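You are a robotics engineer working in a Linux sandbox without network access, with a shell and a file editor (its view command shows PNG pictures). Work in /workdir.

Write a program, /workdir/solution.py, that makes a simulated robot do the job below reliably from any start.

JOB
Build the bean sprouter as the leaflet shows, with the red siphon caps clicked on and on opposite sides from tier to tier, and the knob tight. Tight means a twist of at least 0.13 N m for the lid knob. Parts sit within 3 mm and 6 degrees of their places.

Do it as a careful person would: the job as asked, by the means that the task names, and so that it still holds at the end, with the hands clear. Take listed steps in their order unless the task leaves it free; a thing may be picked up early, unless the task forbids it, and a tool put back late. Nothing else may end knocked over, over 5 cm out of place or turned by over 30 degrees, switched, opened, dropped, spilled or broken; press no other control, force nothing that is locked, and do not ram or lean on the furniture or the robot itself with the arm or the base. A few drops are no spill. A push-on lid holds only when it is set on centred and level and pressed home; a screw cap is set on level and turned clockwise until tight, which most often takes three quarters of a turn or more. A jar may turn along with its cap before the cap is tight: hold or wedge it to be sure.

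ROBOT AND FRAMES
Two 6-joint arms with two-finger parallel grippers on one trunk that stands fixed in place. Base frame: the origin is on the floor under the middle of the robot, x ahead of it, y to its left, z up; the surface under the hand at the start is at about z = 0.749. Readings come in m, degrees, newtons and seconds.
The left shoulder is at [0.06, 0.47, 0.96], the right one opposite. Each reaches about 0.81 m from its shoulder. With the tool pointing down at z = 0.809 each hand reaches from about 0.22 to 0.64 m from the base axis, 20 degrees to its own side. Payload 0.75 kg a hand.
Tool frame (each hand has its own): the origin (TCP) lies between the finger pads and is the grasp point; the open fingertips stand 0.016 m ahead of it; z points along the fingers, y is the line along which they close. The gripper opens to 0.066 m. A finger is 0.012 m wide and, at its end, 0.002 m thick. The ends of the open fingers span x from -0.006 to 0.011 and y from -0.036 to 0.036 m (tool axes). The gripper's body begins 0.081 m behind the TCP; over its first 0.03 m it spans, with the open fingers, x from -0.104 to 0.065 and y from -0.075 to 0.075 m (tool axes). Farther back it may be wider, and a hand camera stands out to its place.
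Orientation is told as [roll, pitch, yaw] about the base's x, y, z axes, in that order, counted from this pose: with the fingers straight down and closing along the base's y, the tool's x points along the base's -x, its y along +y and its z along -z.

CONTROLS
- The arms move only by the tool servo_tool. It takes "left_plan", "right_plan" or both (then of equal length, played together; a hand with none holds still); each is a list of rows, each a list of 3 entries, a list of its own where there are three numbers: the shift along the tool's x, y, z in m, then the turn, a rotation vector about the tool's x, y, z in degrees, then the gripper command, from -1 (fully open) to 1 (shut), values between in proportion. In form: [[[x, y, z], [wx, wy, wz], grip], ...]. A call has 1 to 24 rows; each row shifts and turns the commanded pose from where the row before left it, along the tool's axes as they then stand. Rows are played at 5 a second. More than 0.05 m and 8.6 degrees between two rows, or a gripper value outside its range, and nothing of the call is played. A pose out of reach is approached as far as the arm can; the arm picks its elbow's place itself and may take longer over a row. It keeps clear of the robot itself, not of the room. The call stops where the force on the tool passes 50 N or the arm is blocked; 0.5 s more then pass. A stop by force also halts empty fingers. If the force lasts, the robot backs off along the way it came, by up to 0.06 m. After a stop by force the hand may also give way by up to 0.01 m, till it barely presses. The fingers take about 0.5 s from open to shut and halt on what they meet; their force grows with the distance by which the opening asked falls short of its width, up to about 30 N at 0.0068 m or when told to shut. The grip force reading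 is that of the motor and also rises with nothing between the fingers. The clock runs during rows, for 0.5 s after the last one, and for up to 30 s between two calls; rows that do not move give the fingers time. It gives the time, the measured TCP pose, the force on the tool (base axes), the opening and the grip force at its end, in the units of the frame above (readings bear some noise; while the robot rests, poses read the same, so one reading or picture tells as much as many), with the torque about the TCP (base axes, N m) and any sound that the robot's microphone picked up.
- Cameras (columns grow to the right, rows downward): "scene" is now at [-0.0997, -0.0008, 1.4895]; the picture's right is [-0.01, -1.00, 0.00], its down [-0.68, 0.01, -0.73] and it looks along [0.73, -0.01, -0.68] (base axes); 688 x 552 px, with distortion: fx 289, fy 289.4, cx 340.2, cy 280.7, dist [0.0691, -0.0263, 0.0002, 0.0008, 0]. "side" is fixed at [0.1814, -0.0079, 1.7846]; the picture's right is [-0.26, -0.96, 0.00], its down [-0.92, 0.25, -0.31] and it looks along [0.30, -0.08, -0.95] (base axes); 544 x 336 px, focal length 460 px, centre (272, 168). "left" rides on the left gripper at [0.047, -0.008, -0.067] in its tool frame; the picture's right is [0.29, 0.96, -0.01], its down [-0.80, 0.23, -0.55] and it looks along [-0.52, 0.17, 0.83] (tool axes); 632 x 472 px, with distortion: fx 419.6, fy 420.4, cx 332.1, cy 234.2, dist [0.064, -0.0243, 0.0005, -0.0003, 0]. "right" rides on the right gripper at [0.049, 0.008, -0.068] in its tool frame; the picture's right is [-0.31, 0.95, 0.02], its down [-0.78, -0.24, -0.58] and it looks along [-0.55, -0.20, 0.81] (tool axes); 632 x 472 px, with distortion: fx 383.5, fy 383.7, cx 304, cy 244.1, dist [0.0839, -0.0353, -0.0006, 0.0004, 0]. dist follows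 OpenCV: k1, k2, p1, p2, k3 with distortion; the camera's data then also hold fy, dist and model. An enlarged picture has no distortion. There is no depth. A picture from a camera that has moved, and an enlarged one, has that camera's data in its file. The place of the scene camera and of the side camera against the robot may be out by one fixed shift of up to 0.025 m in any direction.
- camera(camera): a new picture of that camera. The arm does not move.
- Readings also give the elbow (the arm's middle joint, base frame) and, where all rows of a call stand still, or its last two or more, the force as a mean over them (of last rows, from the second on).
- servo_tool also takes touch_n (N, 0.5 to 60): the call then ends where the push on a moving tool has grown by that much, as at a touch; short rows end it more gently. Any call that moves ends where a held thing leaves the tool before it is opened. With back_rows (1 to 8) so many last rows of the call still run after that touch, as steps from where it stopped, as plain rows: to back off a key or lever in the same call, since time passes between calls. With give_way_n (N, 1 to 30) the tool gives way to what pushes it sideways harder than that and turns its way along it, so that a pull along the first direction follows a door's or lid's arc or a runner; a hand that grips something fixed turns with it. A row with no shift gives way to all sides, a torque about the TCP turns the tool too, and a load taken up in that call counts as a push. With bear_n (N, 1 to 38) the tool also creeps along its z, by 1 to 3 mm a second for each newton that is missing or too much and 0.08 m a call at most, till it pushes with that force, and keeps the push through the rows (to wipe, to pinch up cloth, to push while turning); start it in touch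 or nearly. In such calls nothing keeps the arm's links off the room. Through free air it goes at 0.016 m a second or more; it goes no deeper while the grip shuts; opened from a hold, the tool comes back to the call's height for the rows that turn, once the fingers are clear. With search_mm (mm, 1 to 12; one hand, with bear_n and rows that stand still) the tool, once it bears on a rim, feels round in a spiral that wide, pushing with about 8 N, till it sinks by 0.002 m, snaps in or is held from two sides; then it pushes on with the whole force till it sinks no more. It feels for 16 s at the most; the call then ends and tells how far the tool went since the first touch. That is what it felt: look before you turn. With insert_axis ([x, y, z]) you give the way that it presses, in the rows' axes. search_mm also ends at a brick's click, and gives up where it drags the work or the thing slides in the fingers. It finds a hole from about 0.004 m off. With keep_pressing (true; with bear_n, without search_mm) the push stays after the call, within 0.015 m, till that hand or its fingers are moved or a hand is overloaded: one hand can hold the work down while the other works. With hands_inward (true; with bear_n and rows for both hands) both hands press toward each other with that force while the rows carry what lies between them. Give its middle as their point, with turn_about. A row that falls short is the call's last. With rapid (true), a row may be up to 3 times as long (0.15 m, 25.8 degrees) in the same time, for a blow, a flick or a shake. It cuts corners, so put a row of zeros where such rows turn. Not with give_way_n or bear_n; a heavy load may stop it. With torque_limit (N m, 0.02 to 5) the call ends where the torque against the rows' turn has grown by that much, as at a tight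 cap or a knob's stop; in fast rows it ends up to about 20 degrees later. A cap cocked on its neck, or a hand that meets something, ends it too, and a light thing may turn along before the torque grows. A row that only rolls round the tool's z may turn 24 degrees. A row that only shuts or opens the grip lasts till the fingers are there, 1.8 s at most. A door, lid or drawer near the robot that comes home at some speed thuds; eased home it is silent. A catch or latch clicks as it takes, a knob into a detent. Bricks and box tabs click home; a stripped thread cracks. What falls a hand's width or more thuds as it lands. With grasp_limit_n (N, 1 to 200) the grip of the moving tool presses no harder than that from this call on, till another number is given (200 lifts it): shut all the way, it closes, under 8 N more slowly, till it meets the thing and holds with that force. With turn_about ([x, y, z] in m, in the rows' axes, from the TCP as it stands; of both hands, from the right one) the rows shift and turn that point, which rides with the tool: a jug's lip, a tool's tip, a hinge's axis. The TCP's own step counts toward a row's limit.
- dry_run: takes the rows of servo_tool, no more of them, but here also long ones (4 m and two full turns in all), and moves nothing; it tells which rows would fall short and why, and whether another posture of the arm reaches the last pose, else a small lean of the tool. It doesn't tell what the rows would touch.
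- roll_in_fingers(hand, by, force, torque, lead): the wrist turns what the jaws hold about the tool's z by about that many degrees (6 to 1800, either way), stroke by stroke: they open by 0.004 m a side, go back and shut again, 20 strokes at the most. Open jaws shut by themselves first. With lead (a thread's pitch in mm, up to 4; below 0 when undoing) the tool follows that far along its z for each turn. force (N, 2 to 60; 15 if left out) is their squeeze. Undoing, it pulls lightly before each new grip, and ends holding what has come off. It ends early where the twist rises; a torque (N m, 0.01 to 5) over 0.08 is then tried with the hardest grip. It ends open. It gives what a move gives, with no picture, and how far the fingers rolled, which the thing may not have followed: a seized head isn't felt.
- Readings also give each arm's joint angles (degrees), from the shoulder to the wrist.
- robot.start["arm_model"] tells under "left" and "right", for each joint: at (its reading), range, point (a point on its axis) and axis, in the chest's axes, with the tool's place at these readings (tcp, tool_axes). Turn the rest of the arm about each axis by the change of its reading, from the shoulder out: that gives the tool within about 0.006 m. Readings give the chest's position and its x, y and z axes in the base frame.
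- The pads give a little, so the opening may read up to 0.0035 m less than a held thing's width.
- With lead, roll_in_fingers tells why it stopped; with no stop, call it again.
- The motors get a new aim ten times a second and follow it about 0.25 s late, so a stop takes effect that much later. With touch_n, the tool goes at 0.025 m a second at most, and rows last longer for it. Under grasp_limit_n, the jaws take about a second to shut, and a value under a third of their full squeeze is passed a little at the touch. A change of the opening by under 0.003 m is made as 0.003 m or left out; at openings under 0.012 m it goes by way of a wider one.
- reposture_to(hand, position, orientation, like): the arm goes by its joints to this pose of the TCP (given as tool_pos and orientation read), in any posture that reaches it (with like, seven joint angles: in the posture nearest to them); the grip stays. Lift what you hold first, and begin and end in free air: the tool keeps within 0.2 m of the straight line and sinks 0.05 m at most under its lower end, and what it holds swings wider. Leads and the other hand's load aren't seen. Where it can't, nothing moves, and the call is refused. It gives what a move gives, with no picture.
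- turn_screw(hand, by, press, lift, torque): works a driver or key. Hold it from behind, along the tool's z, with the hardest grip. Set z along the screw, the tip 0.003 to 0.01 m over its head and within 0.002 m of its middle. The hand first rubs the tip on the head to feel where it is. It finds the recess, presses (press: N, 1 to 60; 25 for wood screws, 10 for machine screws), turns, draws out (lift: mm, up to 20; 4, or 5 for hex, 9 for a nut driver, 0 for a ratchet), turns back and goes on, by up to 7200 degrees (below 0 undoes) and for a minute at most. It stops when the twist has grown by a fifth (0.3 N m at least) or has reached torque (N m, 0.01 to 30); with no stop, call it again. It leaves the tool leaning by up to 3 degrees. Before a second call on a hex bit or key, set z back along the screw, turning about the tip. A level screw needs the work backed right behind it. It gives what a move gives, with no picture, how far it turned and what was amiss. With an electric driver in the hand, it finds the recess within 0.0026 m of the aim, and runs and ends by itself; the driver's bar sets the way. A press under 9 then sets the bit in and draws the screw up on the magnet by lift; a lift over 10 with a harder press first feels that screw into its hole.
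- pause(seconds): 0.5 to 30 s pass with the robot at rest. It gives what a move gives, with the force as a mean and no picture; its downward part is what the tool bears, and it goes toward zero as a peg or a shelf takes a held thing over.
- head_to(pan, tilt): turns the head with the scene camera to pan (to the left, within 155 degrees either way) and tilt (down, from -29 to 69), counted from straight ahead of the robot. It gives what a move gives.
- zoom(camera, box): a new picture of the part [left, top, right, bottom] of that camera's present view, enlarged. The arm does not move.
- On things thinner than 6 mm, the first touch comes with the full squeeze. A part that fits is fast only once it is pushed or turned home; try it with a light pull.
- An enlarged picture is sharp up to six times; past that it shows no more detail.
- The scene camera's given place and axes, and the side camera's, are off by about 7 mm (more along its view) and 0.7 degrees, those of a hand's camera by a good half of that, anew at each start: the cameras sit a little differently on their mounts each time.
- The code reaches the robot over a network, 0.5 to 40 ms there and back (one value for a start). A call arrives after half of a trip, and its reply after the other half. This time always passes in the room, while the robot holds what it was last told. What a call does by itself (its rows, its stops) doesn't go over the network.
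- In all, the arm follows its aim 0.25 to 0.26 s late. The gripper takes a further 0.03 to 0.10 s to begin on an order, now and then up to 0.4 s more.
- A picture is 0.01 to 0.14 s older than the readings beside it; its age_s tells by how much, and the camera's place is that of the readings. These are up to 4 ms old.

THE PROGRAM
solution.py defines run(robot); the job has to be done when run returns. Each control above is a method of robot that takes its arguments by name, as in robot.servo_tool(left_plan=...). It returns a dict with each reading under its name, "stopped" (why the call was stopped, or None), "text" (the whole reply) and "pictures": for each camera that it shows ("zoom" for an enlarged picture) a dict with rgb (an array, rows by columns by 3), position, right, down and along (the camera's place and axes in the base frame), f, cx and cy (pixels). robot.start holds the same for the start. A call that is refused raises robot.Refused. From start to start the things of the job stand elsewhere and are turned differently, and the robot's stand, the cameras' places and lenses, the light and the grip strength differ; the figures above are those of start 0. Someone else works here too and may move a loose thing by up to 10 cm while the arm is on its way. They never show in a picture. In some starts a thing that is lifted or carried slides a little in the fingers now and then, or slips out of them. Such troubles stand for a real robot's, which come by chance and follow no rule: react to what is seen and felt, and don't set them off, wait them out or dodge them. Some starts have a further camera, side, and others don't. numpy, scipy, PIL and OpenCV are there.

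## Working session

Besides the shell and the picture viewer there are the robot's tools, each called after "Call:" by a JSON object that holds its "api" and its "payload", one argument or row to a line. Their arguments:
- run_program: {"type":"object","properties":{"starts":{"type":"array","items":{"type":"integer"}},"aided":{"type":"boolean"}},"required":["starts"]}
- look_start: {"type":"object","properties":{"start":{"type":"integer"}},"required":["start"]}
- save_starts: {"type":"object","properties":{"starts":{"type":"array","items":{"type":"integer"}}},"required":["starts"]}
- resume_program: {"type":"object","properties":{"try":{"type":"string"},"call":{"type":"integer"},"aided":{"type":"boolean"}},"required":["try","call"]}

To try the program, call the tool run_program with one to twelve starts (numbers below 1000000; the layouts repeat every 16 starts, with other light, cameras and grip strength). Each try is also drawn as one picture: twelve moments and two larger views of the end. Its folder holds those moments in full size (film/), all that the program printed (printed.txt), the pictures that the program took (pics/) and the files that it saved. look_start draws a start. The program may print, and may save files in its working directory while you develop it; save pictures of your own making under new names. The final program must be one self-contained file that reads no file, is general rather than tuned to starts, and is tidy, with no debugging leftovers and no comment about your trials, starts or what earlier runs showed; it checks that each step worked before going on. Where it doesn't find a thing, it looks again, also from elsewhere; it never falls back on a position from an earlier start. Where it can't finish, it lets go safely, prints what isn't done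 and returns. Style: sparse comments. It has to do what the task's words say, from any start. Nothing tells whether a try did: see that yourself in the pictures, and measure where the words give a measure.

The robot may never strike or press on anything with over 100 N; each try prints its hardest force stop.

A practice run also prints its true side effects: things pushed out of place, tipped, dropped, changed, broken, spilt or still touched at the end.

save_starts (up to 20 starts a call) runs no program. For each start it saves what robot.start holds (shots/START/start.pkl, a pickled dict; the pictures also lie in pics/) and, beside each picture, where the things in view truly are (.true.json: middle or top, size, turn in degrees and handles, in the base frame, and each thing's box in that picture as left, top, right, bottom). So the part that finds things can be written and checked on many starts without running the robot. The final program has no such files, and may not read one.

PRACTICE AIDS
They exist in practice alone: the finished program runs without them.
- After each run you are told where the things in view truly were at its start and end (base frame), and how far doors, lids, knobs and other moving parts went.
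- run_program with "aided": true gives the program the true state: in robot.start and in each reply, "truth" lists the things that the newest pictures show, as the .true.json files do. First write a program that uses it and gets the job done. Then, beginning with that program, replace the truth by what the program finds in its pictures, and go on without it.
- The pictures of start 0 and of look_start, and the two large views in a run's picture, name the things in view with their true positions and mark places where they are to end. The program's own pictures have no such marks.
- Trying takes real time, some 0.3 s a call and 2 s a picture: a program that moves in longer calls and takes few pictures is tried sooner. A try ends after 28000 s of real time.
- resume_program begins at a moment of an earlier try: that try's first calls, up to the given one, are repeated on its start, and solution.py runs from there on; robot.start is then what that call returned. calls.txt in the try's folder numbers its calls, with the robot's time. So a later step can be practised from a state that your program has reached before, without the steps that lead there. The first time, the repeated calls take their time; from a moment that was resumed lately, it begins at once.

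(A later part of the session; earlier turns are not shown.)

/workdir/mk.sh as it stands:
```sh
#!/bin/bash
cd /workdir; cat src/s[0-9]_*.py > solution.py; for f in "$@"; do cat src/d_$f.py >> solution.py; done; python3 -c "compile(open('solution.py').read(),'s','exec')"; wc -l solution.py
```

Call:
{"api": "resume_program", "payload": {
  "try": "041_start142",
  "call": 849,
  "aided": true
}}

```text
start 142: the program ran to its end; ended at 873 s after 62 calls; force stops 0; side effects: sprout knob is still touched; sprout knob was turned back after it was tightened; picture: runs/043_start142/film.png
truly, at the start (base frame, m): sprouter basin middle [0.547, -0.011, 0.772], turned 46.0 degrees; seed tray middle [0.414, -0.349, 0.789], turned -116.0 degrees; seed divider middle [0.551, -0.214, 0.782], turned -101.0 degrees; seed tray middle [0.384, 0.343, 0.792], turned -146.0 degrees; seed divider middle [0.569, -0.283, 0.782], turned 88.0 degrees; seed tray middle [0.394, 0.18, 0.792], turned 7.0 degrees; seed divider middle [0.588, -0.32, 0.782], turned 73.0 degrees; water tank middle [0.548, 0.192, 0.792], turned -118.0 degrees; sprouter lid middle [0.535, 0.329, 0.787], turned -7.0 degrees; siphon cap middle [0.408, -0.202, 0.779], turned -47.0 degrees; siphon cap middle [0.39, -0.233, 0.779], turned -17.0 degrees; siphon cap middle [0.442, -0.218, 0.779], turned 146.0 degrees; siphon cap middle [0.448, -0.247, 0.779], turned -66.0 degrees; lid knob middle [0.554, -0.411, 0.779], turned -145.0 degrees; fittings board middle [0.497, -0.308, 0.764], turned -92.0 degrees; seed tray board middle [0.465, 0.268, 0.76], turned -89.0 degrees
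truly, at the end (base frame, m): sprouter basin middle [0.369, -0.066, 0.772], turned -9.0 degrees; seed tray middle [0.368, -0.067, 0.844], turned -100.0 degrees; seed divider middle [0.368, -0.078, 0.809], turned -99.0 degrees; seed tray middle [0.368, -0.067, 0.878], turned 80.0 degrees; seed divider middle [0.369, -0.056, 0.844], turned 80.0 degrees; seed tray middle [0.369, -0.066, 0.81], turned 81.0 degrees; seed divider middle [0.366, -0.079, 0.878], turned 80.0 degrees; water tank middle [0.368, -0.067, 0.913], turned -100.0 degrees; sprouter lid middle [0.368, -0.067, 0.942], turned -100.0 degrees; siphon cap middle [0.373, -0.04, 0.807], turned -20.0 degrees; siphon cap middle [0.364, -0.093, 0.841], turned -54.0 degrees; lid knob middle [0.368, -0.067, 0.956], turned -32.0 degrees; kitchen scale tare button middle [0.363, 0.53, 0.768], slid to -0.0 (shut 0.0, open 0.002); fittings board middle [0.497, -0.308, 0.764], turned -92.0 degrees; kitchen scale middle [0.445, 0.59, 0.758], turned -86.0 degrees; seed tray board middle [0.465, 0.268, 0.76], turned -89.0 degrees
truly, parts that move: kitchen scale tare button slides from 0 (shut) to 2 (open) mm: -0 at the start, -0 to -0 on the way, -0 at the end
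start Fz 0 twist 0.02 roll -59 knob-lid 46.0 lid -101.0 basin -9.0
ccw Fz 10 twist -0.14 roll -59 knob-lid 46.0 lid -101.0 basin -9.0
ccw Fz 11 twist -0.17 roll -60 knob-lid 48.0 lid -101.0 basin -9.0
ccw Fz 10 twist -0.14 roll -62 knob-lid 49.0 lid -101.0 basin -9.0
ccw Fz 9 twist -0.16 roll -63 knob-lid 50.0 lid -101.0 basin -9.0
ccw Fz 12 twist -0.18 roll -64 knob-lid 52.0 lid -101.0 basin -9.0
ccw Fz 9 twist -0.14 roll -66 knob-lid 53.0 lid -101.0 basin -9.0
ccw Fz 12 twist -0.12 roll -67 knob-lid 54.0 lid -101.0 basin -9.0
ccw Fz 6 twist -0.12 roll -68 knob-lid 56.0 lid -101.0 basin -9.0
ccw Fz 16 twist -0.09 roll -69 knob-lid 57.0 lid -101.0 basin -9.0
ccw Fz 1 twist -0.10 roll -71 knob-lid 58.0 lid -101.0 basin -9.0
ccw Fz 8 twist -0.11 roll -72 knob-lid 59.0 lid -100.0 basin -9.0
ccw Fz 9 twist -0.07 roll -74 knob-lid 60.0 lid -100.0 basin -9.0
ccw Fz 11 twist -0.08 roll -75 knob-lid 61.0 lid -100.0 basin -9.0
ccw Fz 12 twist -0.12 roll -76 knob-lid 62.0 lid -100.0 basin -9.0
ccw Fz 9 twist -0.07 roll -78 knob-lid 64.0 lid -100.0 basin -9.0
ccw Fz 11 twist -0.11 roll -79 knob-lid 65.0 lid -100.0 basin -9.0
ccw Fz 10 twist -0.10 roll -80 knob-lid 66.0 lid -100.0 basin -9.0
ccw Fz 11 twist -0.09 roll -81 knob-lid 68.0 lid -100.0 basin -9.0
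```

```bash
cd /workdir && ./mk.sh && cmp solution.py solution_041_clean.py && cmp solution.py runs/041_start142/solution.py && echo restored
```

```text
1450 solution.py
restored
```

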